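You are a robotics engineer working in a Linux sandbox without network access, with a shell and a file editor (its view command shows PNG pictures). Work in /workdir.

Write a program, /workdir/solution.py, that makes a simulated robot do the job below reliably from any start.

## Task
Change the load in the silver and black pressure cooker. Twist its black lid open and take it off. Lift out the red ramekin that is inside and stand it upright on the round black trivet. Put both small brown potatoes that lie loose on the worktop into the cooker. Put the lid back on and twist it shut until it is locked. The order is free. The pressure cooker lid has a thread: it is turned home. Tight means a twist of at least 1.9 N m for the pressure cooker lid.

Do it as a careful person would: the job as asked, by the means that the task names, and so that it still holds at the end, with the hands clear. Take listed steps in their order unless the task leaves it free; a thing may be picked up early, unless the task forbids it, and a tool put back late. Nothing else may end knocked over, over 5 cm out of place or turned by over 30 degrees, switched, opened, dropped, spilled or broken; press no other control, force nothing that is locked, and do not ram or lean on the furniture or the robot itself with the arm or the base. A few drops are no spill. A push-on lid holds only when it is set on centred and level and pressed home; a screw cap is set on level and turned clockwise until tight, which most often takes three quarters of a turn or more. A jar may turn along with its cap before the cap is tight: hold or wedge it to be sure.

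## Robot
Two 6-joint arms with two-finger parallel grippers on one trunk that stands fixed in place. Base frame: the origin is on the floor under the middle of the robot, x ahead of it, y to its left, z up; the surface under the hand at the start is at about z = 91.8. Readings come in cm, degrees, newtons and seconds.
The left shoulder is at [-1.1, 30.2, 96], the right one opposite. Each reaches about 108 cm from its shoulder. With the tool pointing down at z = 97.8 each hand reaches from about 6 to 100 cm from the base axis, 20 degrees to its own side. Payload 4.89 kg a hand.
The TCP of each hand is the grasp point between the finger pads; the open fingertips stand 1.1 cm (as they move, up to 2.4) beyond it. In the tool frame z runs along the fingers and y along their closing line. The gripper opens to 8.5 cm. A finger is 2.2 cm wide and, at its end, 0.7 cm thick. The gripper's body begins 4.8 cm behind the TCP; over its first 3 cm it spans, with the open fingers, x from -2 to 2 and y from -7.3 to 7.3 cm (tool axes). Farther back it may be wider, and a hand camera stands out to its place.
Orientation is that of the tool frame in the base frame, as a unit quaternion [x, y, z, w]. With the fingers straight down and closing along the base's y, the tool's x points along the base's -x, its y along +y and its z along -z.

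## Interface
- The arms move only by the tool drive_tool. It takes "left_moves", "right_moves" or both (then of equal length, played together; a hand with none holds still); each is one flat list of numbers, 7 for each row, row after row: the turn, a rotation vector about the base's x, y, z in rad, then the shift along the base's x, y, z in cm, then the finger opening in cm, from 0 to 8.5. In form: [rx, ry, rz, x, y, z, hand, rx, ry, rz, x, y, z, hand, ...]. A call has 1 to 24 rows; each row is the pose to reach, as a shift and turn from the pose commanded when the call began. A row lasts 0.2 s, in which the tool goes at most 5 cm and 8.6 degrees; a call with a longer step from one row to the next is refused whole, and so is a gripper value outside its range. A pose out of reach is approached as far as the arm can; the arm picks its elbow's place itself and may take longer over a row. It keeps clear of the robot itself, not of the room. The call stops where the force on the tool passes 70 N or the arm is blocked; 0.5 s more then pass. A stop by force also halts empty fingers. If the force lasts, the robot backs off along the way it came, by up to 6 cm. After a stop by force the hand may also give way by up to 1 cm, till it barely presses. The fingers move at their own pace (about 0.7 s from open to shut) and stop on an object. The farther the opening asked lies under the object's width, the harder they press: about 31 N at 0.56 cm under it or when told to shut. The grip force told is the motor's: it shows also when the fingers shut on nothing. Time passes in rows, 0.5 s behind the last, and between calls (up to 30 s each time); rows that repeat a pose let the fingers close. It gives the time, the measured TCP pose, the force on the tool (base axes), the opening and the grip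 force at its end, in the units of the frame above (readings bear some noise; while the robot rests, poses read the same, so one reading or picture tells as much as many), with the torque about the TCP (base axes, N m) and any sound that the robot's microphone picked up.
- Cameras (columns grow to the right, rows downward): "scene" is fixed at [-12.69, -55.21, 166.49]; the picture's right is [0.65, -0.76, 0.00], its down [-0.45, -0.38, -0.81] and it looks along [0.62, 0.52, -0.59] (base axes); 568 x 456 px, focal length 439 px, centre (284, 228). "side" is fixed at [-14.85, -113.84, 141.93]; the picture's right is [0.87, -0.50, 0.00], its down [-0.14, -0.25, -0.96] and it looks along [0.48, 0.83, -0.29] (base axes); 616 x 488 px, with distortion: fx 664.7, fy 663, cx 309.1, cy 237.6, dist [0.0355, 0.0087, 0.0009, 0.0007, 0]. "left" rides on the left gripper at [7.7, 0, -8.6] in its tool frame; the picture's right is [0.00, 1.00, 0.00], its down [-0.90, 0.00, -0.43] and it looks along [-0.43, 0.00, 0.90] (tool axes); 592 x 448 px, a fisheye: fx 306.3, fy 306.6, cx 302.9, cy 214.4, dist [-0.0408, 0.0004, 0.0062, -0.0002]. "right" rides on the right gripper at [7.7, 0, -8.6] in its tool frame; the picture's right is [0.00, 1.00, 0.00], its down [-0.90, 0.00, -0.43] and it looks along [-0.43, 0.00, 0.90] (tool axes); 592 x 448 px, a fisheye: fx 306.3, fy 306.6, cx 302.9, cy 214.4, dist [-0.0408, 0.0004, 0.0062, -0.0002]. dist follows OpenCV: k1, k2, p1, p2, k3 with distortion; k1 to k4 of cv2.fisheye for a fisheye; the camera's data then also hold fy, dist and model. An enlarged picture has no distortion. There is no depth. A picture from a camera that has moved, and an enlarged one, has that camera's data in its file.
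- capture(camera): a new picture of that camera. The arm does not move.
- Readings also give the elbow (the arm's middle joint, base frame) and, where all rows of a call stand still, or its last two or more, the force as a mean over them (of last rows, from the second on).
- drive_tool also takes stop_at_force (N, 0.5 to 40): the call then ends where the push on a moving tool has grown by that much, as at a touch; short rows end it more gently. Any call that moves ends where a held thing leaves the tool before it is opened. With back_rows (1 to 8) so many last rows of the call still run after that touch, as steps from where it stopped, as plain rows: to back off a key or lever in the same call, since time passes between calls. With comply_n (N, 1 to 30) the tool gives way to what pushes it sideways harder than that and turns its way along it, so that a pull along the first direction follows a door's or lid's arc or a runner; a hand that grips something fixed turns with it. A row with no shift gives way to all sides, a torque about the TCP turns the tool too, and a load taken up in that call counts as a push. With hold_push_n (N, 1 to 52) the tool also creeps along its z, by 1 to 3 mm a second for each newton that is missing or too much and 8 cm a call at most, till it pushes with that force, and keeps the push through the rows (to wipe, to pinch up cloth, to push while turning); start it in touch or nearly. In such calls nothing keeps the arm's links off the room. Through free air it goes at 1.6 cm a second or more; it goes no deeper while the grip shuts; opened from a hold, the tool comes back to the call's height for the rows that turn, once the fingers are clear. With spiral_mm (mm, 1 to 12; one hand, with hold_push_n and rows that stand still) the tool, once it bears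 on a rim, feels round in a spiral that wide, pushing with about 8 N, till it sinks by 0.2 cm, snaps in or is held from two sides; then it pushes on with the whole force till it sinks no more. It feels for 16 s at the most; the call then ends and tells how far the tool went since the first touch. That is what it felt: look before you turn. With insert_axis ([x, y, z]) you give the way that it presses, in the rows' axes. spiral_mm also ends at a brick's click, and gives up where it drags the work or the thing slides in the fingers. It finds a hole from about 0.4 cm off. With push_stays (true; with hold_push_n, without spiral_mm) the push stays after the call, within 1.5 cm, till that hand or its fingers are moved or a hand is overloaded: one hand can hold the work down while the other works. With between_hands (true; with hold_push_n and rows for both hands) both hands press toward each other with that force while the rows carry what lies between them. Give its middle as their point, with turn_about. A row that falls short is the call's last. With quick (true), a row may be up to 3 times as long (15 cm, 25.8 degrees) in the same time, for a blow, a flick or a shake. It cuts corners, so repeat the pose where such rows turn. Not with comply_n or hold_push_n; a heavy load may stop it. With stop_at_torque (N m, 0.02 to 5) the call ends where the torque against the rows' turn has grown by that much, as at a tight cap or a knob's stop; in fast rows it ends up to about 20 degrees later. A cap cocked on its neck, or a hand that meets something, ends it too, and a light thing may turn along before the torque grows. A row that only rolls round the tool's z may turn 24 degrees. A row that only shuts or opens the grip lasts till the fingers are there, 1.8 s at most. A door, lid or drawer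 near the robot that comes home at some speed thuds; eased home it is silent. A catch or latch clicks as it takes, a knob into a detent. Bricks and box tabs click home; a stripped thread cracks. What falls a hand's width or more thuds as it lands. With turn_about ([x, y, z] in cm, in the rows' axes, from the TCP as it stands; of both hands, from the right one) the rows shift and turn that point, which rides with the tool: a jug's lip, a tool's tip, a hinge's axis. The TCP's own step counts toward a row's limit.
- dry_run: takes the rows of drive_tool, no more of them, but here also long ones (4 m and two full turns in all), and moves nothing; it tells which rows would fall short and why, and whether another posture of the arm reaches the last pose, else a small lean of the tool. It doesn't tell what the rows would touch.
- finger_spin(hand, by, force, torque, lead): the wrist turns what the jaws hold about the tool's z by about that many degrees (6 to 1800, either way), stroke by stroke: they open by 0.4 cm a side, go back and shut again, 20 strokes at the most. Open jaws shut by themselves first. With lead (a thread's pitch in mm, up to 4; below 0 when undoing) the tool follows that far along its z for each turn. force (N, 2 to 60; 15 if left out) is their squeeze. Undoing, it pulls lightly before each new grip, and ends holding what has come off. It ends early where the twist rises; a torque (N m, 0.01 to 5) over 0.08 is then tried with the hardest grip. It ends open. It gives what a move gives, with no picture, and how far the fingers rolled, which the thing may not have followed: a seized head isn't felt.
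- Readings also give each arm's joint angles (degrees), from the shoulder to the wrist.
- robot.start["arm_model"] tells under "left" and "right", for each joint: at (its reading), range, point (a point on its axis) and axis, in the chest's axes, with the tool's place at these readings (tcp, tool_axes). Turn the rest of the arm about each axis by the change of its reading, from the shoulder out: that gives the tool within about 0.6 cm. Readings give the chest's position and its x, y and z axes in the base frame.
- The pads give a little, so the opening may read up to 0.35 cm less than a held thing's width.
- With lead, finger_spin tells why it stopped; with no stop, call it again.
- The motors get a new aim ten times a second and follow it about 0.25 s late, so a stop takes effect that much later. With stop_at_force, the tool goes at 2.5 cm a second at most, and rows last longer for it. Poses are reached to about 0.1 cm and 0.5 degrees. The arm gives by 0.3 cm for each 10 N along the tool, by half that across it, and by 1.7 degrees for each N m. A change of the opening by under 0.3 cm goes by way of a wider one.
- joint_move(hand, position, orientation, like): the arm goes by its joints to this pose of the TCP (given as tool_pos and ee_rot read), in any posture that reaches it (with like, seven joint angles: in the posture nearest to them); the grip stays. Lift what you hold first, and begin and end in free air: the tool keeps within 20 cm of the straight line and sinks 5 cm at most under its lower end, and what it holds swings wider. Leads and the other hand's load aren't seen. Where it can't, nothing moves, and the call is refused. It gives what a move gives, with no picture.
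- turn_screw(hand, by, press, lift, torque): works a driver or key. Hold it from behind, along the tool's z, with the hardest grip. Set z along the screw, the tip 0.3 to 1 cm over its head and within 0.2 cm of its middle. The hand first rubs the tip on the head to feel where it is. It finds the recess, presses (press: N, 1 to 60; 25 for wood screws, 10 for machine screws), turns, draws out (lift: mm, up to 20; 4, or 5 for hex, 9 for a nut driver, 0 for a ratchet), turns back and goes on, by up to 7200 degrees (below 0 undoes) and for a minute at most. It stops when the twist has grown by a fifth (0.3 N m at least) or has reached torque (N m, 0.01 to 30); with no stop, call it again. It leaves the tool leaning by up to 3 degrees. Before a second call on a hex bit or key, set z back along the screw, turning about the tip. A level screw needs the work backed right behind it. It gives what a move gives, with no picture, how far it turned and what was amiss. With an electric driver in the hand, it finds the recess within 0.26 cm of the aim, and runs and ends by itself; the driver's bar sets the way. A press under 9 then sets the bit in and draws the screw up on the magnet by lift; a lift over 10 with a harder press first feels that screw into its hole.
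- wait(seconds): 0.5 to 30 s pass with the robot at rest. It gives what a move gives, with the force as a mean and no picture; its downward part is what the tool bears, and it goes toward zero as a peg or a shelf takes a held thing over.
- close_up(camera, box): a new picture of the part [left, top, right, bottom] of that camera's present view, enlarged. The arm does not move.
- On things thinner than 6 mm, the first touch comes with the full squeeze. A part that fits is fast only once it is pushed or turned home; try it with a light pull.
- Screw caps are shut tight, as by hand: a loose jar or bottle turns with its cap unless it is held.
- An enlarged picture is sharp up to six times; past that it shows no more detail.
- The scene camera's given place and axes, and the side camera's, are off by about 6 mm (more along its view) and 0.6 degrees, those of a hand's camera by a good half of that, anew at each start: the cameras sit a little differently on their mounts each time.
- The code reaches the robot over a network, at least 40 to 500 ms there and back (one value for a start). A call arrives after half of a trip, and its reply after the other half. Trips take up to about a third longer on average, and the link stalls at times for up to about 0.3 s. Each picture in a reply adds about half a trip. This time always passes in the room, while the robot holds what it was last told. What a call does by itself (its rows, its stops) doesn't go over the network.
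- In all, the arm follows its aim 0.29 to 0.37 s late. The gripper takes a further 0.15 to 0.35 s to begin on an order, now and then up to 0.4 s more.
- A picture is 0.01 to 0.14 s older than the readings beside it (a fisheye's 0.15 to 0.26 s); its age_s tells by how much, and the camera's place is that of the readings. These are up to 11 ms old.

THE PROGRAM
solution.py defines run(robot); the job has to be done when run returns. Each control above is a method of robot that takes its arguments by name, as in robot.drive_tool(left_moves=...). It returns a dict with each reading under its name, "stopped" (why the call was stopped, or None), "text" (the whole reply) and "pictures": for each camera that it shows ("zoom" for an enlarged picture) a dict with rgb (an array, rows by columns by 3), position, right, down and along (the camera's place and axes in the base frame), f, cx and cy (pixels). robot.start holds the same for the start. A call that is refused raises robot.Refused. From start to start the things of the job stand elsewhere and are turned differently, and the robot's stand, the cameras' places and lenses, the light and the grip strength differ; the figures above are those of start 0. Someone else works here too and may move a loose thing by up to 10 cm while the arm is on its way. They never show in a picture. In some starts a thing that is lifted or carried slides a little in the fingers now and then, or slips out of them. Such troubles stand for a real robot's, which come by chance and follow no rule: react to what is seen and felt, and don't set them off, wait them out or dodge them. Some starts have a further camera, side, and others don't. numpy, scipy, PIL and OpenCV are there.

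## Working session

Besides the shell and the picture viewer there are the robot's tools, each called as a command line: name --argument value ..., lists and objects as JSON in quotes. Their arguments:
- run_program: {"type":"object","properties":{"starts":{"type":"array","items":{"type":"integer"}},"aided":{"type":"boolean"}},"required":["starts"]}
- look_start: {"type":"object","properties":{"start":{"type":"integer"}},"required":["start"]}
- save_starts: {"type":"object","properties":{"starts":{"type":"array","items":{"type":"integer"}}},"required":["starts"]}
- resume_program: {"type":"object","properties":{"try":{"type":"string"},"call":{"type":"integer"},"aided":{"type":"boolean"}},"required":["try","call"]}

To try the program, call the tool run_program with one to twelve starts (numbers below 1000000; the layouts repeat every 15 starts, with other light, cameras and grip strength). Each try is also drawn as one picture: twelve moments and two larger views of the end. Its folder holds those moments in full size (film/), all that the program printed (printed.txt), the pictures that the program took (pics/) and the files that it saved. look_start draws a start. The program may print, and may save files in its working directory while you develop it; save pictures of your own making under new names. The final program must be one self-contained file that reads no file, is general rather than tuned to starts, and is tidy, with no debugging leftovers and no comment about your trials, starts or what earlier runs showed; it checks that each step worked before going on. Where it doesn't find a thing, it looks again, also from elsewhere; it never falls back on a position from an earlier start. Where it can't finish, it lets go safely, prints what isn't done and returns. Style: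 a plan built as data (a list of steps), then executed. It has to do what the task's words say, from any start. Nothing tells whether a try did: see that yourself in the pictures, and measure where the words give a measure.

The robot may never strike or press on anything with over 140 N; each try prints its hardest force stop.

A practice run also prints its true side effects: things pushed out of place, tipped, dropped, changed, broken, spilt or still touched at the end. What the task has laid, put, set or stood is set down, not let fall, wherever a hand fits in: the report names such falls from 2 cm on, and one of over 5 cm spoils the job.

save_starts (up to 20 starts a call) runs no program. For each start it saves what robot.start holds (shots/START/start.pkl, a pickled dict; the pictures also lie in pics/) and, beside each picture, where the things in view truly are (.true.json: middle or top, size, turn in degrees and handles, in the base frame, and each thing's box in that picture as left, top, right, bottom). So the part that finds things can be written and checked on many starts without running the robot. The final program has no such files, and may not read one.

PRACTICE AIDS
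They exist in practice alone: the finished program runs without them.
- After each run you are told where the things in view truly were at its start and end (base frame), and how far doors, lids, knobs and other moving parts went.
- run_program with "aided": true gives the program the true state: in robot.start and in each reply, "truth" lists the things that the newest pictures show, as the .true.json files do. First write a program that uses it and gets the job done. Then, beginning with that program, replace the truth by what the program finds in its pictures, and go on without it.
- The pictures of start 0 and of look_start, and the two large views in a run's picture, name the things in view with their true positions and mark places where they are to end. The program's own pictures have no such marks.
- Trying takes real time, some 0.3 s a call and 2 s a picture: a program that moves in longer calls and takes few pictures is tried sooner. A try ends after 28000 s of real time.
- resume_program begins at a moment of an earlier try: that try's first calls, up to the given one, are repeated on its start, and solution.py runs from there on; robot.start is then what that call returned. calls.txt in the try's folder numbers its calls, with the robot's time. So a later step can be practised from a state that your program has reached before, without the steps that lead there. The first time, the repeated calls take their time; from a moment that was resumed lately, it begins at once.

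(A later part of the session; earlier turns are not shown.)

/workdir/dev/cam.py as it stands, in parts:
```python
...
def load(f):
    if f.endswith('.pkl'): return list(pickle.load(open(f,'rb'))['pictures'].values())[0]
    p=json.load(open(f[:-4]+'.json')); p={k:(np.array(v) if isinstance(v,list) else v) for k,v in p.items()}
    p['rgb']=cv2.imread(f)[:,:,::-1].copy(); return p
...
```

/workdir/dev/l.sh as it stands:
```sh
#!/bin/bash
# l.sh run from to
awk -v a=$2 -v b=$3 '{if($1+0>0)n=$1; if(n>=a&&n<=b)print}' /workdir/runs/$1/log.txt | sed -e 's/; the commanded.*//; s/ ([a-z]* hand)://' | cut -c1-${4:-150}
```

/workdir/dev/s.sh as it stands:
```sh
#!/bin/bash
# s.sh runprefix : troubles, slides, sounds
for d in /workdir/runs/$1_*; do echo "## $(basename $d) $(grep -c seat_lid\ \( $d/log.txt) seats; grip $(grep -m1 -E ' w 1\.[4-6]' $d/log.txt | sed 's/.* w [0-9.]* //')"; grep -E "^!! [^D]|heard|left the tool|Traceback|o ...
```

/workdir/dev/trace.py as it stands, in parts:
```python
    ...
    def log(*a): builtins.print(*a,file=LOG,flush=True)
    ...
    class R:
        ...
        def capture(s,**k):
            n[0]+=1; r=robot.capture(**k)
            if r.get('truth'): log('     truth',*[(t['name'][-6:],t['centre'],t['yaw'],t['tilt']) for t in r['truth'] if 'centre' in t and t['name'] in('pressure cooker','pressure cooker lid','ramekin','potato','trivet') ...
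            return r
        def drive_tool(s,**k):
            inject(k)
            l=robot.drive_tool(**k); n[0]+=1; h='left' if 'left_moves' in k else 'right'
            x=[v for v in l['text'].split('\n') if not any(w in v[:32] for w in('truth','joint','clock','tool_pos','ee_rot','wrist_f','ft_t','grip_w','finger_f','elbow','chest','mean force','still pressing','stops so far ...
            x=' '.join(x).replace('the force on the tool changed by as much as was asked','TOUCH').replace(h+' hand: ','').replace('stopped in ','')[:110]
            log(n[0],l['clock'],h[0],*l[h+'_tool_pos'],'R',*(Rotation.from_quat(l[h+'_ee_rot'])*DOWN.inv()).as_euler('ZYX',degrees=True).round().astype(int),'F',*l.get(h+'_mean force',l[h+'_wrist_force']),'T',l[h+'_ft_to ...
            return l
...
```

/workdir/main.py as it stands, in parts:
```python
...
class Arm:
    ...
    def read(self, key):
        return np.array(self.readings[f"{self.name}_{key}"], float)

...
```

run_program --starts '[42,43,44,45,46,47,48,49,50,51,52,54]' --aided true

```text
start 42: the program ran to its end; ended at 497 s after 209 calls; force stops 0; side effects: none; picture: runs/019_start42/film.png
truly, at the start (base frame, cm): pressure cooker middle [70.0, -5.0, 100.0], turned -90.0 degrees; trivet top [57.3, 37.6, 93.6], turned 104.0 degrees; potato middle [54.1, -14.1, 93.5], turned 84.0 degrees; potato middle [60.6, -58.5, 93.9], turned -76.0 degrees; pressure cooker lid middle [70.0, -5.0, 111.9], turned -90.0 degrees; cooker cook key middle [59.0, -2.7, 96.2], slid to -0.0 (shut 0.0, open 0.2); cooker off key middle [59.0, -7.3, 96.2], slid to -0.0 (shut 0.0, open 0.2)
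truly, at the end (base frame, cm): pressure cooker middle [69.9, -5.0, 100.0], turned -91.0 degrees; ramekin middle [57.3, 37.1, 95.9], turned -50.0 degrees; trivet top [57.3, 37.6, 93.6], turned 104.0 degrees; potato middle [70.0, -0.3, 96.5], turned 92.0 degrees; potato middle [69.9, -9.0, 96.9], turned 106.0 degrees; trivet middle [57.3, 37.6, 92.7], turned 104.0 degrees; pressure cooker lid middle [69.9, -5.0, 111.9], turned -90.0 degrees; cooker off key middle [58.9, -7.1, 96.2], slid to -0.0 (shut 0.0, open 0.2)
truly, parts that move: cooker cook key slides from 0 (shut) to 2 (open) mm: -0 at the start, -0 to -0 on the way, -0 at the end; cooker off key slides from 0 (shut) to 2 (open) mm: -0 at the start, -0 to -0 on the way, -0 at the end; linen drawer slides from 0 (shut) to 400 (open) mm: 0 at the start, 0 to 0 on the way, 0 at the end; corn starch box flap turns from 0 (shut) to 170 (open) degrees: 100 at the start, 100 to 100 on the way, 100 at the end; baking soda box flap turns from 0 (shut) to 170 (open) degrees: 84 at the start, 84 to 84 on the way, 84 at the end; cutlery drawer slides from 0 (shut) to 400 (open) mm: 0 at the start, 0 to 0 on the way, 0 at the end; utensil drawer slides from 0 (shut) to 400 (open) mm: 0 at the start, 0 to 0 on the way, 0 at the end; end drawer slides from 0 (shut) to 400 (open) mm: 0 at the start, 0 to 0 on the way, 0 at the end
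209 Done: the ramekin is on the trivet and both potatoes are in the locked cooker.

start 43: the program ran to its end; ended at 482 s after 204 calls; force stops 0; side effects: none; picture: runs/019_start43/film.png
truly, at the start (base frame, cm): pressure cooker middle [60.0, 0.0, 100.0], turned -90.0 degrees; trivet top [47.6, 28.8, 93.6], turned -52.0 degrees; potato middle [55.4, -33.3, 93.5], turned -25.0 degrees; potato middle [38.4, -38.8, 93.9], turned -116.0 degrees; pressure cooker lid middle [60.0, 0.0, 111.9], turned -90.0 degrees; cooker cook key middle [49.0, 2.3, 96.2], slid to -0.0 (shut 0.0, open 0.2); cooker off key middle [49.0, -2.3, 96.2], slid to -0.0 (shut 0.0, open 0.2); pressure cooker cord middle [64.0, -23.9, 94.7]; pressure cooker plug middle [67.0, -27.0, 92.9], turned -90.0 degrees; trivet middle [47.6, 28.8, 92.7], turned -52.0 degrees
truly, at the end (base frame, cm): pressure cooker middle [60.0, 0.0, 100.0], turned -91.0 degrees; ramekin middle [47.4, 28.5, 95.9], turned -39.0 degrees; trivet top [47.6, 28.8, 93.6], turned -52.0 degrees; potato middle [60.1, 4.4, 96.5], turned -85.0 degrees; potato middle [60.2, -3.9, 96.9], turned 69.0 degrees; trivet middle [47.6, 28.8, 92.7], turned -52.0 degrees; pressure cooker lid middle [60.0, 0.0, 111.9], turned -90.0 degrees; pressure cooker cord middle [63.9, -23.9, 94.7]; cooker cook key middle [49.1, 2.4, 96.2], slid to -0.0 (shut 0.0, open 0.2); cooker off key middle [49.0, -2.1, 96.2], slid to -0.0 (shut 0.0, open 0.2)
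truly, parts that move: cooker cook key slides from 0 (shut) to 2 (open) mm: -0 at the start, -0 to -0 on the way, -0 at the end; cooker off key slides from 0 (shut) to 2 (open) mm: -0 at the start, -0 to -0 on the way, -0 at the end; linen drawer slides from 0 (shut) to 400 (open) mm: 0 at the start, 0 to 0 on the way, 0 at the end; corn starch box flap turns from 0 (shut) to 170 (open) degrees: 100 at the start, 100 to 100 on the way, 100 at the end; cutlery drawer slides from 0 (shut) to 400 (open) mm: 0 at the start, 0 to 0 on the way, 0 at the end; end drawer slides from 0 (shut) to 400 (open) mm: 0 at the start, 0 to 0 on the way, 0 at the end
204 Done: the ramekin is on the trivet and both potatoes are in the locked cooker.

start 44: the program ran to its end; ended at 438 s after 208 calls; force stops 0; side effects: none; picture: runs/019_start44/film.png
truly, at the start (base frame, cm): pressure cooker middle [65.0, 0.0, 100.0], turned -90.0 degrees; trivet top [50.9, 40.5, 93.6], turned 151.0 degrees; potato middle [45.3, -0.8, 93.5], turned -16.0 degrees; potato middle [58.2, -38.0, 93.9], turned 173.0 degrees; pressure cooker lid middle [65.0, 0.0, 111.9], turned -90.0 degrees; cooker off key middle [54.0, -2.3, 96.2], slid to -0.0 (shut 0.0, open 0.2); cooker cook key middle [54.0, 2.3, 96.2], slid to -0.0 (shut 0.0, open 0.2)
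truly, at the end (base frame, cm): pressure cooker middle [65.0, 0.0, 100.0], turned -90.0 degrees; ramekin middle [50.9, 40.2, 95.9], turned -45.0 degrees; trivet top [50.9, 40.5, 93.6], turned 151.0 degrees; potato middle [65.3, -4.2, 96.5], turned -86.0 degrees; potato middle [65.0, 4.0, 96.9], turned -98.0 degrees; trivet middle [50.9, 40.5, 92.7], turned 151.0 degrees; pressure cooker lid middle [65.0, 0.0, 111.9], turned -90.0 degrees
truly, parts that move: cooker off key slides from 0 (shut) to 2 (open) mm: -0 at the start, -0 to -0 on the way, -0 at the end; cooker cook key slides from 0 (shut) to 2 (open) mm: -0 at the start, -0 to -0 on the way, -0 at the end; linen drawer slides from 0 (shut) to 400 (open) mm: 0 at the start, 0 to 0 on the way, 0 at the end; corn starch box flap turns from 0 (shut) to 170 (open) degrees: 100 at the start, 100 to 100 on the way, 100 at the end; baking soda box flap turns from 0 (shut) to 170 (open) degrees: 84 at the start, 84 to 84 on the way, 84 at the end; cutlery drawer slides from 0 (shut) to 400 (open) mm: 0 at the start, 0 to 0 on the way, 0 at the end; utensil drawer slides from 0 (shut) to 400 (open) mm: 0 at the start, 0 to 0 on the way, 0 at the end; end drawer slides from 0 (shut) to 400 (open) mm: 0 at the start, 0 to 0 on the way, 0 at the end
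208 Done: the ramekin is on the trivet and both potatoes are in the locked cooker.

start 45: the program ran to its end; ended at 632 s after 257 calls; force stops 0; side effects: none; picture: runs/019_start45/film.png
truly, at the start (base frame, cm): pressure cooker middle [60.0, 0.0, 100.0], turned -90.0 degrees; trivet top [44.7, 35.5, 93.6], turned -172.0 degrees; potato middle [56.1, -44.2, 93.5], turned -10.0 degrees; potato middle [49.9, -34.3, 93.9], turned 61.0 degrees; pressure cooker lid middle [60.0, 0.0, 111.9], turned -90.0 degrees; cooker cook key middle [49.0, 2.3, 96.2], slid to -0.0 (shut 0.0, open 0.2); cooker off key middle [49.0, -2.3, 96.2], slid to -0.0 (shut 0.0, open 0.2); pressure cooker cord middle [64.0, -23.9, 94.7]; pressure cooker plug middle [67.0, -27.0, 92.9], turned -90.0 degrees; trivet middle [44.7, 35.5, 92.7], turned -172.0 degrees
truly, at the end (base frame, cm): pressure cooker middle [60.0, 0.0, 100.0], turned -90.0 degrees; ramekin middle [44.8, 35.0, 95.9], turned -21.0 degrees; trivet top [44.7, 35.5, 93.6], turned -172.0 degrees; potato middle [60.1, -4.3, 96.5], turned -113.0 degrees; potato middle [59.9, 4.9, 96.9], turned 97.0 degrees; trivet middle [44.7, 35.5, 92.7], turned -172.0 degrees; pressure cooker lid middle [60.0, 0.0, 111.9], turned -89.0 degrees; pressure cooker cord middle [64.0, -23.9, 94.7]; cooker cook key middle [49.0, 2.3, 96.2], slid to -0.0 (shut 0.0, open 0.2); cooker off key middle [49.0, -2.2, 96.2], slid to -0.0 (shut 0.0, open 0.2)
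truly, parts that move: cooker cook key slides from 0 (shut) to 2 (open) mm: -0 at the start, -0 to -0 on the way, -0 at the end; cooker off key slides from 0 (shut) to 2 (open) mm: -0 at the start, -0 to -0 on the way, -0 at the end; linen drawer slides from 0 (shut) to 400 (open) mm: 0 at the start, 0 to 0 on the way, 0 at the end; corn starch box flap turns from 0 (shut) to 170 (open) degrees: 100 at the start, 100 to 100 on the way, 100 at the end; cutlery drawer slides from 0 (shut) to 400 (open) mm: 0 at the start, 0 to 0 on the way, 0 at the end; end drawer slides from 0 (shut) to 400 (open) mm: 0 at the start, 0 to 0 on the way, 0 at the end
48 Trying to twist the lid open and lay it aside: the lid slipped out of the fingers.
101 Trying to stand the ramekin on the trivet: the ramekin slipped out of the fingers.
257 Done: the ramekin is on the trivet and both potatoes are in the locked cooker.

start 46: the program ran to its end; ended at 450 s after 203 calls; force stops 0; side effects: none; picture: runs/019_start46/film.png
truly, at the start (base frame, cm): pressure cooker middle [65.0, 5.0, 100.0], turned -90.0 degrees; trivet top [53.9, 35.9, 93.6], turned 77.0 degrees; potato middle [63.1, -18.3, 93.5], turned -14.0 degrees; potato middle [52.2, -18.8, 93.9], turned -5.0 degrees; pressure cooker lid middle [65.0, 5.0, 111.9], turned -90.0 degrees; cooker off key middle [54.0, 2.7, 96.2], slid to -0.0 (shut 0.0, open 0.2); cooker cook key middle [54.0, 7.3, 96.2], slid to -0.0 (shut 0.0, open 0.2)
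truly, at the end (base frame, cm): pressure cooker middle [65.0, 5.0, 100.0], turned -90.0 degrees; ramekin middle [53.8, 35.5, 95.9], turned -42.0 degrees; trivet top [53.9, 35.9, 93.6], turned 77.0 degrees; potato middle [65.0, 0.8, 96.5], turned -92.0 degrees; potato middle [65.1, 10.0, 96.9], turned 96.0 degrees; trivet middle [53.9, 35.9, 92.7], turned 77.0 degrees; pressure cooker lid middle [65.0, 5.0, 111.9], turned -90.0 degrees; cooker cook key middle [54.0, 7.3, 96.2], slid to -0.0 (shut 0.0, open 0.2)
truly, parts that move: cooker off key slides from 0 (shut) to 2 (open) mm: -0 at the start, -0 to -0 on the way, -0 at the end; cooker cook key slides from 0 (shut) to 2 (open) mm: -0 at the start, -0 to -0 on the way, -0 at the end; linen drawer slides from 0 (shut) to 400 (open) mm: 0 at the start, 0 to 0 on the way, 0 at the end; corn starch box flap turns from 0 (shut) to 170 (open) degrees: 100 at the start, 100 to 100 on the way, 100 at the end; cutlery drawer slides from 0 (shut) to 400 (open) mm: 0 at the start, 0 to 0 on the way, 0 at the end; utensil drawer slides from 0 (shut) to 400 (open) mm: 0 at the start, 0 to 0 on the way, 0 at the end; end drawer slides from 0 (shut) to 400 (open) mm: 0 at the start, 0 to 0 on the way, 0 at the end
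203 Done: the ramekin is on the trivet and both potatoes are in the locked cooker.

start 47: the program ran to its end; ended at 475 s after 201 calls; force stops 0; side effects: none; picture: runs/019_start47/film.png
truly, at the start (base frame, cm): pressure cooker middle [65.0, 0.0, 100.0], turned -90.0 degrees; trivet top [54.0, 34.4, 93.6], turned 62.0 degrees; potato middle [54.7, -19.8, 93.5], turned -18.0 degrees; potato middle [45.6, -32.6, 93.9], turned -55.0 degrees; pressure cooker lid middle [65.0, 0.0, 111.9], turned -90.0 degrees; cooker cook key middle [54.0, 2.3, 96.2], slid to -0.0 (shut 0.0, open 0.2); cooker off key middle [54.0, -2.3, 96.2], slid to -0.0 (shut 0.0, open 0.2); trivet middle [54.0, 34.4, 92.7], turned 62.0 degrees
truly, at the end (base frame, cm): pressure cooker middle [65.0, 0.0, 100.0], turned -90.0 degrees; ramekin middle [54.0, 34.0, 95.9], turned -47.0 degrees; trivet top [54.0, 34.4, 93.6], turned 62.0 degrees; potato middle [65.2, -4.2, 96.5], turned -87.0 degrees; potato middle [64.8, 3.9, 96.9], turned -111.0 degrees; trivet middle [54.0, 34.4, 92.7], turned 62.0 degrees; pressure cooker lid middle [65.0, 0.0, 111.9], turned -91.0 degrees
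truly, parts that move: cooker cook key slides from 0 (shut) to 2 (open) mm: -0 at the start, -0 to -0 on the way, -0 at the end; cooker off key slides from 0 (shut) to 2 (open) mm: -0 at the start, -0 to -0 on the way, -0 at the end; linen drawer slides from 0 (shut) to 400 (open) mm: 0 at the start, 0 to 0 on the way, 0 at the end; corn starch box flap turns from 0 (shut) to 170 (open) degrees: 100 at the start, 100 to 100 on the way, 100 at the end; cutlery drawer slides from 0 (shut) to 400 (open) mm: 0 at the start, 0 to 0 on the way, 0 at the end; utensil drawer slides from 0 (shut) to 400 (open) mm: 0 at the start, 0 to 0 on the way, 0 at the end; end drawer slides from 0 (shut) to 400 (open) mm: 0 at the start, 0 to 0 on the way, 0 at the end
201 Done: the ramekin is on the trivet and both potatoes are in the locked cooker.

start 48: the program ran to its end; ended at 523 s after 253 calls; force stops 0; side effects: none; picture: runs/019_start48/film.png
truly, at the start (base frame, cm): pressure cooker middle [60.0, -5.0, 100.0], turned -90.0 degrees; trivet top [45.1, 44.1, 93.6], turned -103.0 degrees; potato middle [59.0, -29.9, 93.5], turned 115.0 degrees; potato middle [54.9, -51.2, 93.9], turned -115.0 degrees; pressure cooker lid middle [60.0, -5.0, 111.9], turned -90.0 degrees; cooker cook key middle [49.0, -2.7, 96.2], slid to -0.0 (shut 0.0, open 0.2); cooker off key middle [49.0, -7.3, 96.2], slid to -0.0 (shut 0.0, open 0.2)
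truly, at the end (base frame, cm): pressure cooker middle [60.0, -5.0, 100.0], turned -90.0 degrees; ramekin middle [44.7, 43.8, 95.9], turned -48.0 degrees; trivet top [45.1, 44.1, 93.6], turned -103.0 degrees; potato middle [60.0, -0.7, 96.5], turned 76.0 degrees; potato middle [60.2, -9.2, 96.9], turned 87.0 degrees; pressure cooker lid middle [60.0, -5.0, 111.9], turned -89.0 degrees; trivet middle [45.1, 44.1, 92.7], turned -103.0 degrees; cooker off key middle [49.0, -7.3, 96.2], slid to -0.0 (shut 0.0, open 0.2); pressure cooker cord middle [64.0, -29.0, 94.7]; cooker cook key middle [49.0, -2.7, 96.2], slid to -0.0 (shut 0.0, open 0.2)
truly, parts that move: cooker cook key slides from 0 (shut) to 2 (open) mm: -0 at the start, -0 to -0 on the way, -0 at the end; cooker off key slides from 0 (shut) to 2 (open) mm: -0 at the start, -0 to -0 on the way, -0 at the end; linen drawer slides from 0 (shut) to 400 (open) mm: 0 at the start, 0 to 0 on the way, 0 at the end; corn starch box flap turns from 0 (shut) to 170 (open) degrees: 100 at the start, 100 to 100 on the way, 100 at the end; baking soda box flap turns from 0 (shut) to 170 (open) degrees: 84 at the start, 84 to 84 on the way, 84 at the end; utensil drawer slides from 0 (shut) to 400 (open) mm: 0 at the start, 0 to 0 on the way, 0 at the end; cutlery drawer slides from 0 (shut) to 400 (open) mm: 0 at the start, 0 to 0 on the way, 0 at the end; end drawer slides from 0 (shut) to 400 (open) mm: 0 at the start, 0 to 0 on the way, 0 at the end
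173 Trying to put the lid on and twist it tight: the lid slipped out of the fingers.
253 Done: the ramekin is on the trivet and both potatoes are in the locked cooker.

start 49: the program ran to its end; ended at 429 s after 203 calls; force stops 0; side effects: none; picture: runs/019_start49/film.png
truly, at the start (base frame, cm): pressure cooker middle [60.0, 0.0, 100.0], turned -90.0 degrees; trivet top [49.8, 36.4, 93.6], turned 97.0 degrees; potato middle [41.5, -21.5, 93.5], turned -88.0 degrees; potato middle [43.9, -36.6, 93.9], turned 38.0 degrees; pressure cooker lid middle [60.0, 0.0, 111.9], turned -90.0 degrees; cooker cook key middle [49.0, 2.3, 96.2], slid to -0.0 (shut 0.0, open 0.2); cooker off key middle [49.0, -2.3, 96.2], slid to -0.0 (shut 0.0, open 0.2); pressure cooker cord middle [64.0, -23.9, 94.7]; pressure cooker plug middle [67.0, -27.0, 92.9], turned -90.0 degrees
truly, at the end (base frame, cm): pressure cooker middle [60.0, 0.0, 100.0], turned -90.0 degrees; ramekin middle [49.7, 36.2, 95.9], turned -49.0 degrees; trivet top [49.8, 36.4, 93.6], turned 97.0 degrees; potato middle [60.0, -4.2, 96.5], turned -138.0 degrees; potato middle [60.0, 4.8, 96.9], turned 94.0 degrees; trivet middle [49.8, 36.4, 92.7], turned 97.0 degrees; pressure cooker lid middle [60.0, 0.0, 111.9], turned -89.0 degrees; pressure cooker cord middle [64.0, -23.9, 94.7]; cooker cook key middle [49.0, 2.3, 96.2], slid to -0.0 (shut 0.0, open 0.2); cooker off key middle [49.0, -2.2, 96.2], slid to -0.0 (shut 0.0, open 0.2)
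truly, parts that move: cooker cook key slides from 0 (shut) to 2 (open) mm: -0 at the start, -0 to -0 on the way, -0 at the end; cooker off key slides from 0 (shut) to 2 (open) mm: -0 at the start, -0 to -0 on the way, -0 at the end; linen drawer slides from 0 (shut) to 400 (open) mm: 0 at the start, 0 to 0 on the way, 0 at the end; corn starch box flap turns from 0 (shut) to 170 (open) degrees: 100 at the start, 100 to 100 on the way, 100 at the end; cutlery drawer slides from 0 (shut) to 400 (open) mm: 0 at the start, 0 to 0 on the way, 0 at the end; end drawer slides from 0 (shut) to 400 (open) mm: 0 at the start, 0 to 0 on the way, 0 at the end
203 Done: the ramekin is on the trivet and both potatoes are in the locked cooker.

start 50: the program ran to its end; ended at 507 s after 203 calls; force stops 0; side effects: none; picture: runs/019_start50/film.png
truly, at the start (base frame, cm): pressure cooker middle [60.0, -5.0, 100.0], turned -90.0 degrees; trivet top [45.9, 21.6, 93.6], turned -4.0 degrees; potato middle [58.1, -27.0, 93.5], turned -117.0 degrees; potato middle [40.8, -47.8, 93.9], turned -63.0 degrees; pressure cooker lid middle [60.0, -5.0, 111.9], turned -90.0 degrees; cooker cook key middle [49.0, -2.7, 96.2], slid to -0.0 (shut 0.0, open 0.2); cooker off key middle [49.0, -7.3, 96.2], slid to -0.0 (shut 0.0, open 0.2); pressure cooker cord middle [64.0, -28.9, 94.7]; trivet middle [45.9, 21.6, 92.7], turned -4.0 degrees; pressure cooker plug middle [67.0, -32.0, 92.9], turned -90.0 degrees
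truly, at the end (base frame, cm): pressure cooker middle [60.0, -5.0, 100.0], turned -90.0 degrees; ramekin middle [45.8, 21.1, 95.9], turned -37.0 degrees; trivet top [45.9, 21.6, 93.6], turned -4.0 degrees; potato middle [60.0, -0.5, 96.5], turned -112.0 degrees; potato middle [60.1, -10.0, 96.9], turned -128.0 degrees; trivet middle [45.9, 21.6, 92.7], turned -4.0 degrees; pressure cooker lid middle [60.0, -5.0, 111.9], turned -90.0 degrees; cooker off key middle [49.0, -7.2, 96.2], slid to -0.0 (shut 0.0, open 0.2); pressure cooker cord middle [64.0, -28.9, 94.7]; cooker cook key middle [49.0, -2.7, 96.2], slid to -0.0 (shut 0.0, open 0.2)
truly, parts that move: cooker cook key slides from 0 (shut) to 2 (open) mm: -0 at the start, -0 to -0 on the way, -0 at the end; cooker off key slides from 0 (shut) to 2 (open) mm: -0 at the start, -0 to -0 on the way, -0 at the end; linen drawer slides from 0 (shut) to 400 (open) mm: 0 at the start, 0 to 0 on the way, 0 at the end; corn starch box flap turns from 0 (shut) to 170 (open) degrees: 100 at the start, 100 to 100 on the way, 100 at the end; cutlery drawer slides from 0 (shut) to 400 (open) mm: 0 at the start, 0 to 0 on the way, 0 at the end; end drawer slides from 0 (shut) to 400 (open) mm: 0 at the start, 0 to 0 on the way, 0 at the end
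203 Done: the ramekin is on the trivet and both potatoes are in the locked cooker.

start 51: the program ran to its end; ended at 487 s after 217 calls; force stops 0; side effects: none; picture: runs/019_start51/film.png
truly, at the start (base frame, cm): pressure cooker middle [65.0, 0.0, 100.0], turned -90.0 degrees; trivet top [50.8, 24.7, 93.6], turned 116.0 degrees; potato middle [57.6, -39.7, 93.5], turned 163.0 degrees; potato middle [69.8, -20.0, 93.9], turned -107.0 degrees; pressure cooker lid middle [65.0, 0.0, 111.9], turned -90.0 degrees; cooker cook key middle [54.0, 2.3, 96.2], slid to -0.0 (shut 0.0, open 0.2); trivet middle [50.8, 24.7, 92.7], turned 116.0 degrees; cooker off key middle [54.0, -2.3, 96.2], slid to -0.0 (shut 0.0, open 0.2)
truly, at the end (base frame, cm): pressure cooker middle [65.0, 0.0, 100.0], turned -90.0 degrees; ramekin middle [51.1, 24.6, 95.9], turned -87.0 degrees; trivet top [50.8, 24.7, 93.6], turned 116.0 degrees; potato middle [64.9, 4.2, 96.5], turned 157.0 degrees; potato middle [64.7, -4.1, 96.9], turned 127.0 degrees; trivet middle [50.8, 24.7, 92.7], turned 116.0 degrees; pressure cooker lid middle [65.0, 0.0, 111.9], turned -90.0 degrees
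truly, parts that move: cooker cook key slides from 0 (shut) to 2 (open) mm: -0 at the start, -0 to -0 on the way, -0 at the end; cooker off key slides from 0 (shut) to 2 (open) mm: -0 at the start, -0 to -0 on the way, -0 at the end; linen drawer slides from 0 (shut) to 400 (open) mm: 0 at the start, 0 to 0 on the way, 0 at the end; corn starch box flap turns from 0 (shut) to 170 (open) degrees: 100 at the start, 100 to 100 on the way, 100 at the end; cutlery drawer slides from 0 (shut) to 400 (open) mm: 0 at the start, 0 to 0 on the way, 0 at the end; utensil drawer slides from 0 (shut) to 400 (open) mm: 0 at the start, 0 to 0 on the way, 0 at the end; end drawer slides from 0 (shut) to 400 (open) mm: 0 at the start, 0 to 0 on the way, 0 at the end
217 Done: the ramekin is on the trivet and both potatoes are in the locked cooker.

start 52: the program ran to its end; ended at 483 s after 214 calls; force stops 0; side effects: none; picture: runs/019_start52/film.png
truly, at the start (base frame, cm): pressure cooker middle [70.0, 0.0, 100.0], turned -90.0 degrees; trivet top [53.1, 45.0, 93.6], turned -95.0 degrees; potato middle [78.1, -16.5, 93.9], turned 76.0 degrees; potato middle [65.3, -24.9, 93.9], turned -146.0 degrees; pressure cooker lid middle [70.0, 0.0, 111.9], turned -90.0 degrees; cooker cook key middle [59.0, 2.3, 96.2], slid to -0.0 (shut 0.0, open 0.2); cooker off key middle [59.0, -2.3, 96.2], slid to -0.0 (shut 0.0, open 0.2)
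truly, at the end (base frame, cm): pressure cooker middle [70.1, -0.1, 100.0], turned -92.0 degrees; ramekin middle [53.0, 44.4, 95.9], turned -46.0 degrees; trivet top [53.1, 45.0, 93.6], turned -95.0 degrees; potato middle [69.3, -4.5, 96.5], turned -35.0 degrees; potato middle [70.1, 4.1, 96.9], turned -98.0 degrees; trivet middle [53.1, 45.0, 92.7], turned -95.0 degrees
truly, parts that move: cooker cook key slides from 0 (shut) to 2 (open) mm: -0 at the start, -0 to -0 on the way, -0 at the end; cooker off key slides from 0 (shut) to 2 (open) mm: -0 at the start, -0 to -0 on the way, -0 at the end; linen drawer slides from 0 (shut) to 400 (open) mm: 0 at the start, 0 to 0 on the way, 0 at the end; corn starch box flap turns from 0 (shut) to 170 (open) degrees: 100 at the start, 100 to 100 on the way, 100 at the end; baking soda box flap turns from 0 (shut) to 170 (open) degrees: 84 at the start, 84 to 84 on the way, 84 at the end; cutlery drawer slides from 0 (shut) to 400 (open) mm: 0 at the start, 0 to 0 on the way, 0 at the end; utensil drawer slides from 0 (shut) to 400 (open) mm: 0 at the start, 0 to 0 on the way, 0 at the end; end drawer slides from 0 (shut) to 400 (open) mm: 0 at the start, 0 to 0 on the way, 0 at the end
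214 Done: the ramekin is on the trivet and both potatoes are in the locked cooker.

start 54: the program ran to its end; ended at 552 s after 239 calls; force stops 0; side effects: none; picture: runs/019_start54/film.png
truly, at the start (base frame, cm): pressure cooker middle [60.0, 5.0, 100.0], turned -90.0 degrees; trivet top [47.6, 45.2, 93.6], turned -47.0 degrees; potato middle [39.7, -10.7, 93.5], turned 169.0 degrees; potato middle [52.4, -52.5, 93.9], turned 121.0 degrees; pressure cooker lid middle [60.0, 5.0, 111.9], turned -90.0 degrees; cooker cook key middle [49.0, 7.3, 96.2], slid to -0.0 (shut 0.0, open 0.2); cooker off key middle [49.0, 2.7, 96.2], slid to -0.0 (shut 0.0, open 0.2)
truly, at the end (base frame, cm): pressure cooker middle [60.0, 5.0, 100.0], turned -90.0 degrees; ramekin middle [47.6, 44.8, 95.9], turned -130.0 degrees; trivet top [47.6, 45.2, 93.6], turned -47.0 degrees; potato middle [59.8, 0.6, 96.5], turned 65.0 degrees; potato middle [60.0, 9.9, 96.9], turned 95.0 degrees; pressure cooker lid middle [60.0, 5.0, 111.9], turned -90.0 degrees; trivet middle [47.6, 45.2, 92.7], turned -47.0 degrees; cooker cook key middle [49.0, 7.3, 96.2], slid to -0.0 (shut 0.0, open 0.2); cooker off key middle [48.9, 2.8, 96.2], slid to -0.0 (shut 0.0, open 0.2); pressure cooker cord middle [64.0, -18.9, 94.7]
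truly, parts that move: cooker cook key slides from 0 (shut) to 2 (open) mm: -0 at the start, -0 to -0 on the way, -0 at the end; cooker off key slides from 0 (shut) to 2 (open) mm: -0 at the start, -0 to -0 on the way, -0 at the end; linen drawer slides from 0 (shut) to 400 (open) mm: 0 at the start, 0 to 0 on the way, 0 at the end; corn starch box flap turns from 0 (shut) to 170 (open) degrees: 100 at the start, 100 to 100 on the way, 100 at the end; baking soda box flap turns from 0 (shut) to 170 (open) degrees: 84 at the start, 84 to 84 on the way, 84 at the end; cutlery drawer slides from 0 (shut) to 400 (open) mm: 0 at the start, 0 to 0 on the way, 0 at the end; utensil drawer slides from 0 (shut) to 400 (open) mm: 0 at the start, 0 to 0 on the way, 0 at the end; end drawer slides from 0 (shut) to 400 (open) mm: 0 at the start, 0 to 0 on the way, 0 at the end
82 Trying to stand the ramekin on the trivet: the ramekin slipped out of the fingers.
239 Done: the ramekin is on the trivet and both potatoes are in the locked cooker.
```

```bash
cd /workdir; dev/s.sh 019 | cut -c1-140; dev/l.sh 019_start45 42 54 130 | sed -e "s/.*truth.*\(('er lid'[^)]*)\).*/\1/" | grep -v truth; dev/l.sh 019_start45 97 101 130 | grep -v truth
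```

```text
## 019_start42 1 seats; grip 38 
## 019_start43 1 seats; grip 38 
   . measure_lid_in_hand -> 0.52 (0.02 0.02 5.62) 
## 019_start44 1 seats; grip 35 
## 019_start45 1 seats; grip 37 
   . measure_lid_in_hand -> 1.49 (-0.02 0.10 6.50) 
!! Trying to twist the lid open and lay it aside: the lid slipped out of the fingers.
100 236.0 l 58.72 0.06 104.98 R -120 15 0 F 0.03 0.25 -0.28 T 0.01 w 0.01 30 row 8 (left hand): the held thing left the tool; the commanded 
!! Trying to stand the ramekin on the trivet: the ramekin slipped out of the fingers.
   . measure_lid_in_hand -> 0.96 (0.07 0.02 6.24) 
## 019_start46 1 seats; grip 40 
## 019_start47 1 seats; grip 45 
## 019_start48 1 seats; grip 30 
!! INJECT ['lid', 'close_cooker', 'side', 0.3]
172 387.1 l 59.83 -3.87 118.78 R -53 0 0 F 0.1 -0.4 0.6 T 0.0 w 0.0 23 heard: thud
!! Trying to put the lid on and twist it tight: the lid slipped out of the fingers.
   . measure_lid_in_hand -> 0.72 (-0.12 -0.70 5.26) 
   . measure_lid_in_hand -> 0.76 (-0.25 -0.03 5.68) 
## 019_start49 1 seats; grip 25 
## 019_start50 1 seats; grip 31 
## 019_start51 1 seats; grip 27 
## 019_start52 1 seats; grip 27 
## 019_start54 1 seats; grip 25 
!! INJECT ['ramekin', 'move_ramekin', 'side', 0.58]
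82 187.9 l 43.47 43.27 117.47 R -73 15 0 F 0.08 -0.04 -0.27 T 0.01 w 0.0 21 heard: thud
!! Trying to stand the ramekin on the trivet: the ramekin slipped out of the fingers.
42 99.8 l 60.01 -0.14 118.34 R -29 0 0 F 0.08 -0.12 -6.24 T 0.0 w 1.56 39 
43 101.7 l 60.01 -0.14 118.34 R -29 0 0 F -0.1 0.04 -6.59 T -0.01 w 1.56 38 
44 103.5 l 60.09 -0.31 118.73 R -29 0 0 F 0.09 0.08 -5.92 T -0.01 w 1.56 38 
   45 look lift_lid measure_lid_in_hand
   . measure_lid_in_hand -> 0.37 (-0.03 -0.03 5.02) 
== lay_lid_aside
46 110.0 l 52.05 61.48 118.54 R -53 0 0 F 0.03 0.35 -6.19 T -0.03 w 1.56 38 
   47 look carry_lid measure_lid_in_hand
   . measure_lid_in_hand -> 1.49 (-0.02 0.10 6.50) 
48 114.5 l 52.23 61.12 113.58 R -53 0 0 F 0.6 0.0 1.0 T 0.02 w 0.0 30 row 11 TOUCH
!! Trying to twist the lid open and lay it aside: the lid slipped out of the fingers.
== let_go
== open_cooker
== grip_lid
49 117.2 l 52.02 61.3 125.83 R -53 0 0 F -0.25 -0.1 0.44 T -0.02 w 0.0 31 
50 119.7 l 52.02 61.31 125.83 R -53 0 0 F -0.16 0.05 0.03 T 0.0 w 8.47 0 
   51 look locate look_down
   . bar_yaw (53.00 59.86 93.21) -> 127.00  
   . find lid (52.05 61.48 93.38) 18 0.55 [93.38 96.38 99.38 109.88] -> (53.00 59.86 93.21)  
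   . bar_yaw (53.00 59.86 93.21) -> 127.00  
52 123.1 l 53.18 59.8 112.54 R -53 0 0 F 0.12 0.24 -0.56 T -0.02 w 4.46 0 
53 129.3 l 52.96 59.99 102.03 R -53 0 0 F -0.03 -0.15 0.12 T -0.01 w 4.46 0 
   54 look open_cooker grip_lid
   . bar_yaw (53.12 59.90 93.38) -> 127.00  
   . find lid (53.00 59.86 93.21) 3 0.35 -> (53.12 59.90 93.38)  
97 228.9 l 58.86 0.07 99.63 R -120 15 -6 F -0.21 0.09 0.11 T -0.02 w 4.97 0 
98 230.9 l 58.56 0.01 100.02 R -120 15 0 F -0.03 0.08 0.15 T -0.01 w 3.0 0 
99 233.0 l 58.57 0.01 100.03 R -120 15 0 F -0.15 -0.18 0.22 T -0.01 w 0.64 38 
100 236.0 l 58.72 0.06 104.98 R -120 15 0 F 0.03 0.25 -0.28 T 0.01 w 0.01 30 row 8 the held thing left the tool
101 238.1 l 58.71 0.06 104.99 R -120 15 0 F -0.09 -0.01 0.06 T -0.02 w 0.01 31 
!! Trying to stand the ramekin on the trivet: the ramekin slipped out of the fingers.
== let_go
```

```bash
cd /workdir && cp main.py dev/main_019.py && cat > /tmp/q.py <<'E'
import glob,re,json,collections,numpy as np
d=[];T=[]
for f in sorted(glob.glob('runs/01[569]_*/log.txt')):
    s=open(f).read()
    if '!! Done' not in s: continue
    tail=s[s.rindex('== tighten_lid'):]
    t=re.search(r"truth.*",tail).group(0); t={x[0]:x for x in map(eval,re.findall(r"\('[^)]*\)",t))}
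    d.append(t['er lid'][2]-t['cooker'][2]); T.append(max(float(x) for x in re.findall(r' T (\S+) w',tail)))
print(collections.Counter(d),np.percentile(T,[0,10,50,100]))
c=collections.Counter(); fs=[]
for f in glob.glob('runs/*/pics/000_left.json')+glob.glob('shots/*/pics/*left.json'):
    j=json.load(open(f)); c[j.get('model')]+=1; fs.append(j.get('f') or j.get('fx'))
print(c,min(fs),max(fs))
E
./py /tmp/q.py; dev/l.sh 019_start49 178 203 120 | grep -v truth | cut -c1-110
```

```text
Counter({1.0: 14, 0.0: 14, -1.0: 2}) [1.55  1.866 2.125 2.31 ]
Counter({'fisheye': 89}) 306.3 306.3
178 382.2 l 60.03 -0.12 115.3 R -74 0 0 F -0.12 0.07 0.71 T 0.42 w 1.72 25 
179 383.9 l 60.03 -0.11 115.3 R -74 0 0 F -0.22 0.16 0.26 T 0.29 w 1.67 24 
180 385.1 l 60.03 -0.11 115.3 R -74 0 0 F -1.0 -0.4 -8.6 T 0.57 w 1.67 25 
181 386.7 l 60.03 -0.11 115.31 R -74 0 0 F -1.22 0.02 -9.14 T 0.55 w 1.67 25 
182 387.8 l 60.03 -0.11 115.31 R -74 0 0 F -2.4 1.4 -20.6 T 0.63 w 1.67 25 
183 389.3 l 60.04 -0.1 115.31 R -74 0 0 F -2.34 0.26 -21.47 T 0.46 w 1.67 24 
184 390.8 l 60.04 -0.1 115.32 R -74 0 0 F -2.22 0.76 -21.65 T 0.45 w 1.67 24 
185 392.5 l 60.04 -0.11 115.32 R -73 0 0 F -0.71 3.06 -7.77 T 0.3 w 1.67 25 
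186 394.2 l 60.04 -0.1 115.32 R -73 0 0 F 2.1 -1.28 1.21 T 0.27 w 1.63 25 
   . lid_comes_up -> False  
== tighten_lid
187 395.7 l 60.02 -0.08 115.12 R -73 -1 1 F 2.8 -1.38 25.68 T 0.48 w 1.63 24 
188 398.0 l 60.03 -0.16 115.07 R -84 0 0 F 3.2 -2.0 44.3 T 1.15 w 1.84 25 
189 400.5 l 60.03 -0.26 115.06 R -95 0 1 F 4.3 -6.3 42.2 T 1.29 w 2.09 24 
190 402.8 l 59.99 -0.36 115.05 R -107 -1 0 F 2.9 -9.5 43.6 T 1.55 w 2.33 25 
191 406.3 l 59.98 -0.51 115.02 R -115 -1 0 F -1.6 -1.0 -3.4 T 0.38 w 2.82 24 row 8 the torque grew by the amou
192 408.1 l 59.98 -0.49 115.03 R -114 0 1 F -2.2 -1.62 -2.26 T 0.42 w 2.78 25 
193 409.8 l 59.98 -0.48 115.03 R -114 0 1 F -0.75 0.46 -0.67 T 0.38 w 2.71 25 
194 411.5 l 59.98 -0.47 115.04 R -113 -1 0 F 0.0 -0.33 2.76 T 0.41 w 2.69 25 
195 414.0 l 59.98 -0.46 115.03 R -113 -1 0 F -0.25 -0.17 -0.78 T 0.0 w 5.2 0 
196 416.1 l 59.99 -0.49 125.55 R -114 -1 0 F -0.31 0.37 0.67 T -0.03 w 5.2 0 
197 420.0 l 61.63 -2.39 125.89 R -53 -1 1 F -0.04 -0.22 -0.32 T 0.02 w 5.2 0 
198 421.7 l 61.63 -2.39 125.89 R -53 -1 1 F 0.07 -0.05 0.24 T 0.02 w 8.46 0 
   199 look locate look_down
   . bar_yaw (59.96 -0.11 109.92) -> 91.00  
   . find lid (60.00 -0.15 109.86) 18 0.55 [109.86] -> (59.96 -0.11 109.92)  
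   . check_closed -> None  ('[(-0.23 0.30 0.45) (0.08 -0.25 0.16)]', np.float64(91.86000000000001), '(52.93 61
== move_ramekin
200 426.0 l 49.91 36.22 125.89 R -7 0 0 F -0.07 0.29 -0.2 T 0.02 w 8.46 0 
   201 look locate look_down
   . find trivet (49.87 36.24 92.95) 18 0.55 [93.26] -> (49.87 36.26 92.99)  
   . find ramekin (49.87 36.26 98.26) 6 0.50 -> (49.83 36.15 97.97)  
   202 look locate look_down
   . find trivet (49.87 36.26 92.99) 18 0.55 [93.26] -> (49.87 36.26 92.99)  
   . find ramekin (49.87 36.26 98.26) 6 0.50 -> (49.84 36.15 97.99)  
   . check_ramekin -> None  ('[(-0.23 0.30 0.45) (0.08 -0.25 0.16)]', np.float64(91.86000000000001), '(52.93 6
== clear_hands
203 428.5 l 38.07 30.01 128.87 R 0 -22 0 F -0.43 -0.23 -0.19 T 0.03 w 8.46 0 
   . check_hands -> None  ('[(-0.23 0.30 0.45) (0.08 -0.25 0.16)]', np.float64(91.86000000000001), '(52.93 61.
!! Done: the ramekin is on the trivet and both potatoes are in the locked cooker.
```

```bash
cd /workdir && cat > solution.py <<'E'
import numpy as np
from scipy.spatial.transform import Rotation as R
def run(robot):
    def go(a,n,**k):
        rows=[x for i in range(n) for x in (0,0,float(np.radians(a)*(i+1)/n),0,0,0,0)]
        return robot.drive_tool(left_moves=rows,hold_push_n=50,push_stays=True,**k)
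    def show(l):
        t={x['name']:x for x in robot.capture(camera='scene').get('truth',[])+robot.capture(camera='left').get('truth',[]) if 'centre' in x}
        y=(R.from_quat(l['left_ee_rot'])*R.from_quat([0,1,0,0]).inv()).as_euler('ZYX',degrees=True)[0]
        print(round(y),'T',l['left_ft_torque'][2],'F',*[round(v) for v in l['left_wrist_force']],'w',l['left_grip_width'],'lid',t['pressure cooker lid']['yaw'],'pot',t.get('pressure cooker',{}).get('yaw'),'STOP' if l['stopped'] else '')
    l=go(0,4)
    for a in (12,12,6,6,4,4,4,4,4,4,4,4):
        l=go(-a,6,stop_at_torque=max(0.1,3.3-l['left_ft_torque'][2])); show(l)
        if l['stopped']: break
E
for s in 015_start37 019_start47; do grep -B2 "== tighten_lid" runs/$s/log.txt | head -1 | cut -c1-80; done
```

```text
197 427.9 l 70.07 -0.14 115.34 R -74 0 0 F 0.49 -0.14 1.79 T 0.27 w 1.68 22 
183 435.4 l 65.04 -0.13 115.3 R -75 0 0 F -0.37 -0.07 1.9 T 0.19 w 1.55 44 
```

resume_program --try "019_start49" --call 186 --aided true

```text
start 49: the program ran to its end; ended at 414 s after 28 calls; force stops 0; side effects: pressure cooker/cap is still touched; picture: runs/020_start49/film.png
truly, at the start (base frame, cm): pressure cooker middle [60.0, 0.0, 100.0], turned -90.0 degrees; trivet top [49.8, 36.4, 93.6], turned 97.0 degrees; potato middle [41.5, -21.5, 93.5], turned -88.0 degrees; potato middle [43.9, -36.6, 93.9], turned 38.0 degrees; pressure cooker lid middle [60.0, 0.0, 111.9], turned -90.0 degrees; cooker cook key middle [49.0, 2.3, 96.2], slid to -0.0 (shut 0.0, open 0.2); cooker off key middle [49.0, -2.3, 96.2], slid to -0.0 (shut 0.0, open 0.2); pressure cooker cord middle [64.0, -23.9, 94.7]; pressure cooker plug middle [67.0, -27.0, 92.9], turned -90.0 degrees
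truly, at the end (base frame, cm): pressure cooker middle [59.9, 0.1, 100.0], turned -91.0 degrees; ramekin middle [49.7, 36.2, 95.9], turned -49.0 degrees; trivet top [49.8, 36.4, 93.6], turned 97.0 degrees; potato middle [59.9, -4.2, 96.5], turned -139.0 degrees; potato middle [60.0, 4.8, 96.9], turned 93.0 degrees; pressure cooker lid middle [59.9, 0.1, 111.9], turned -90.0 degrees; cooker off key middle [48.9, -2.0, 96.2], slid to -0.0 (shut 0.0, open 0.2); cooker cook key middle [49.0, 2.5, 96.2], slid to -0.0 (shut 0.0, open 0.2); pressure cooker cord middle [63.9, -23.8, 94.7]; pressure cooker plug middle [67.0, -27.0, 92.9], turned -90.0 degrees; linen drawer middle [57.5, 3.6, 77.0], slid to 0.0 (shut 0.0, open 40.0); pastry brush middle [65.0, 33.0, 92.4], turned -86.0 degrees; whisk middle [74.0, 28.0, 94.5], turned -88.0 degrees; cheese bowl middle [96.0, 8.0, 95.2], turned -90.0 degrees; trivet middle [49.8, 36.4, 92.7], turned 97.0 degrees
truly, parts that move: cooker cook key slides from 0 (shut) to 2 (open) mm: -0 at the start, -0 to -0 on the way, -0 at the end; cooker off key slides from 0 (shut) to 2 (open) mm: -0 at the start, -0 to -0 on the way, -0 at the end; linen drawer slides from 0 (shut) to 400 (open) mm: 0 at the start, 0 to 0 on the way, 0 at the end; corn starch box flap turns from 0 (shut) to 170 (open) degrees: 100 at the start, 100 to 100 on the way, 100 at the end; cutlery drawer slides from 0 (shut) to 400 (open) mm: 0 at the start, 0 to 0 on the way, 0 at the end; utensil drawer slides from 0 (shut) to 400 (open) mm: 0 at the start, 0 to 0 on the way, 0 at the end; end drawer slides from 0 (shut) to 400 (open) mm: 0 at the start, 0 to 0 on the way, 0 at the end
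-84 T 1.09 F 2 -2 44 w 1.86 lid -77.0 pot -90.0 
-95 T 1.37 F 5 -7 44 w 2.09 lid -83.0 pot -90.0 
-101 T 1.54 F 2 -9 45 w 2.28 lid -84.0 pot -90.0 
-107 T 1.65 F 2 -8 42 w 2.37 lid -88.0 pot -90.0 
-110 T 1.74 F 3 -9 45 w 2.54 lid -89.0 pot -90.0 
-114 T 1.95 F 4 -13 42 w 2.72 lid -89.0 pot -90.0 
-117 T 2.52 F 3 -15 45 w 2.95 lid -89.0 pot -90.0 
-121 T 2.52 F 0 -14 43 w 3.17 lid -90.0 pot -91.0 
-121 T 0.55 F -5 0 -4 w 3.13 lid -90.0 pot -91.0 STOP
```

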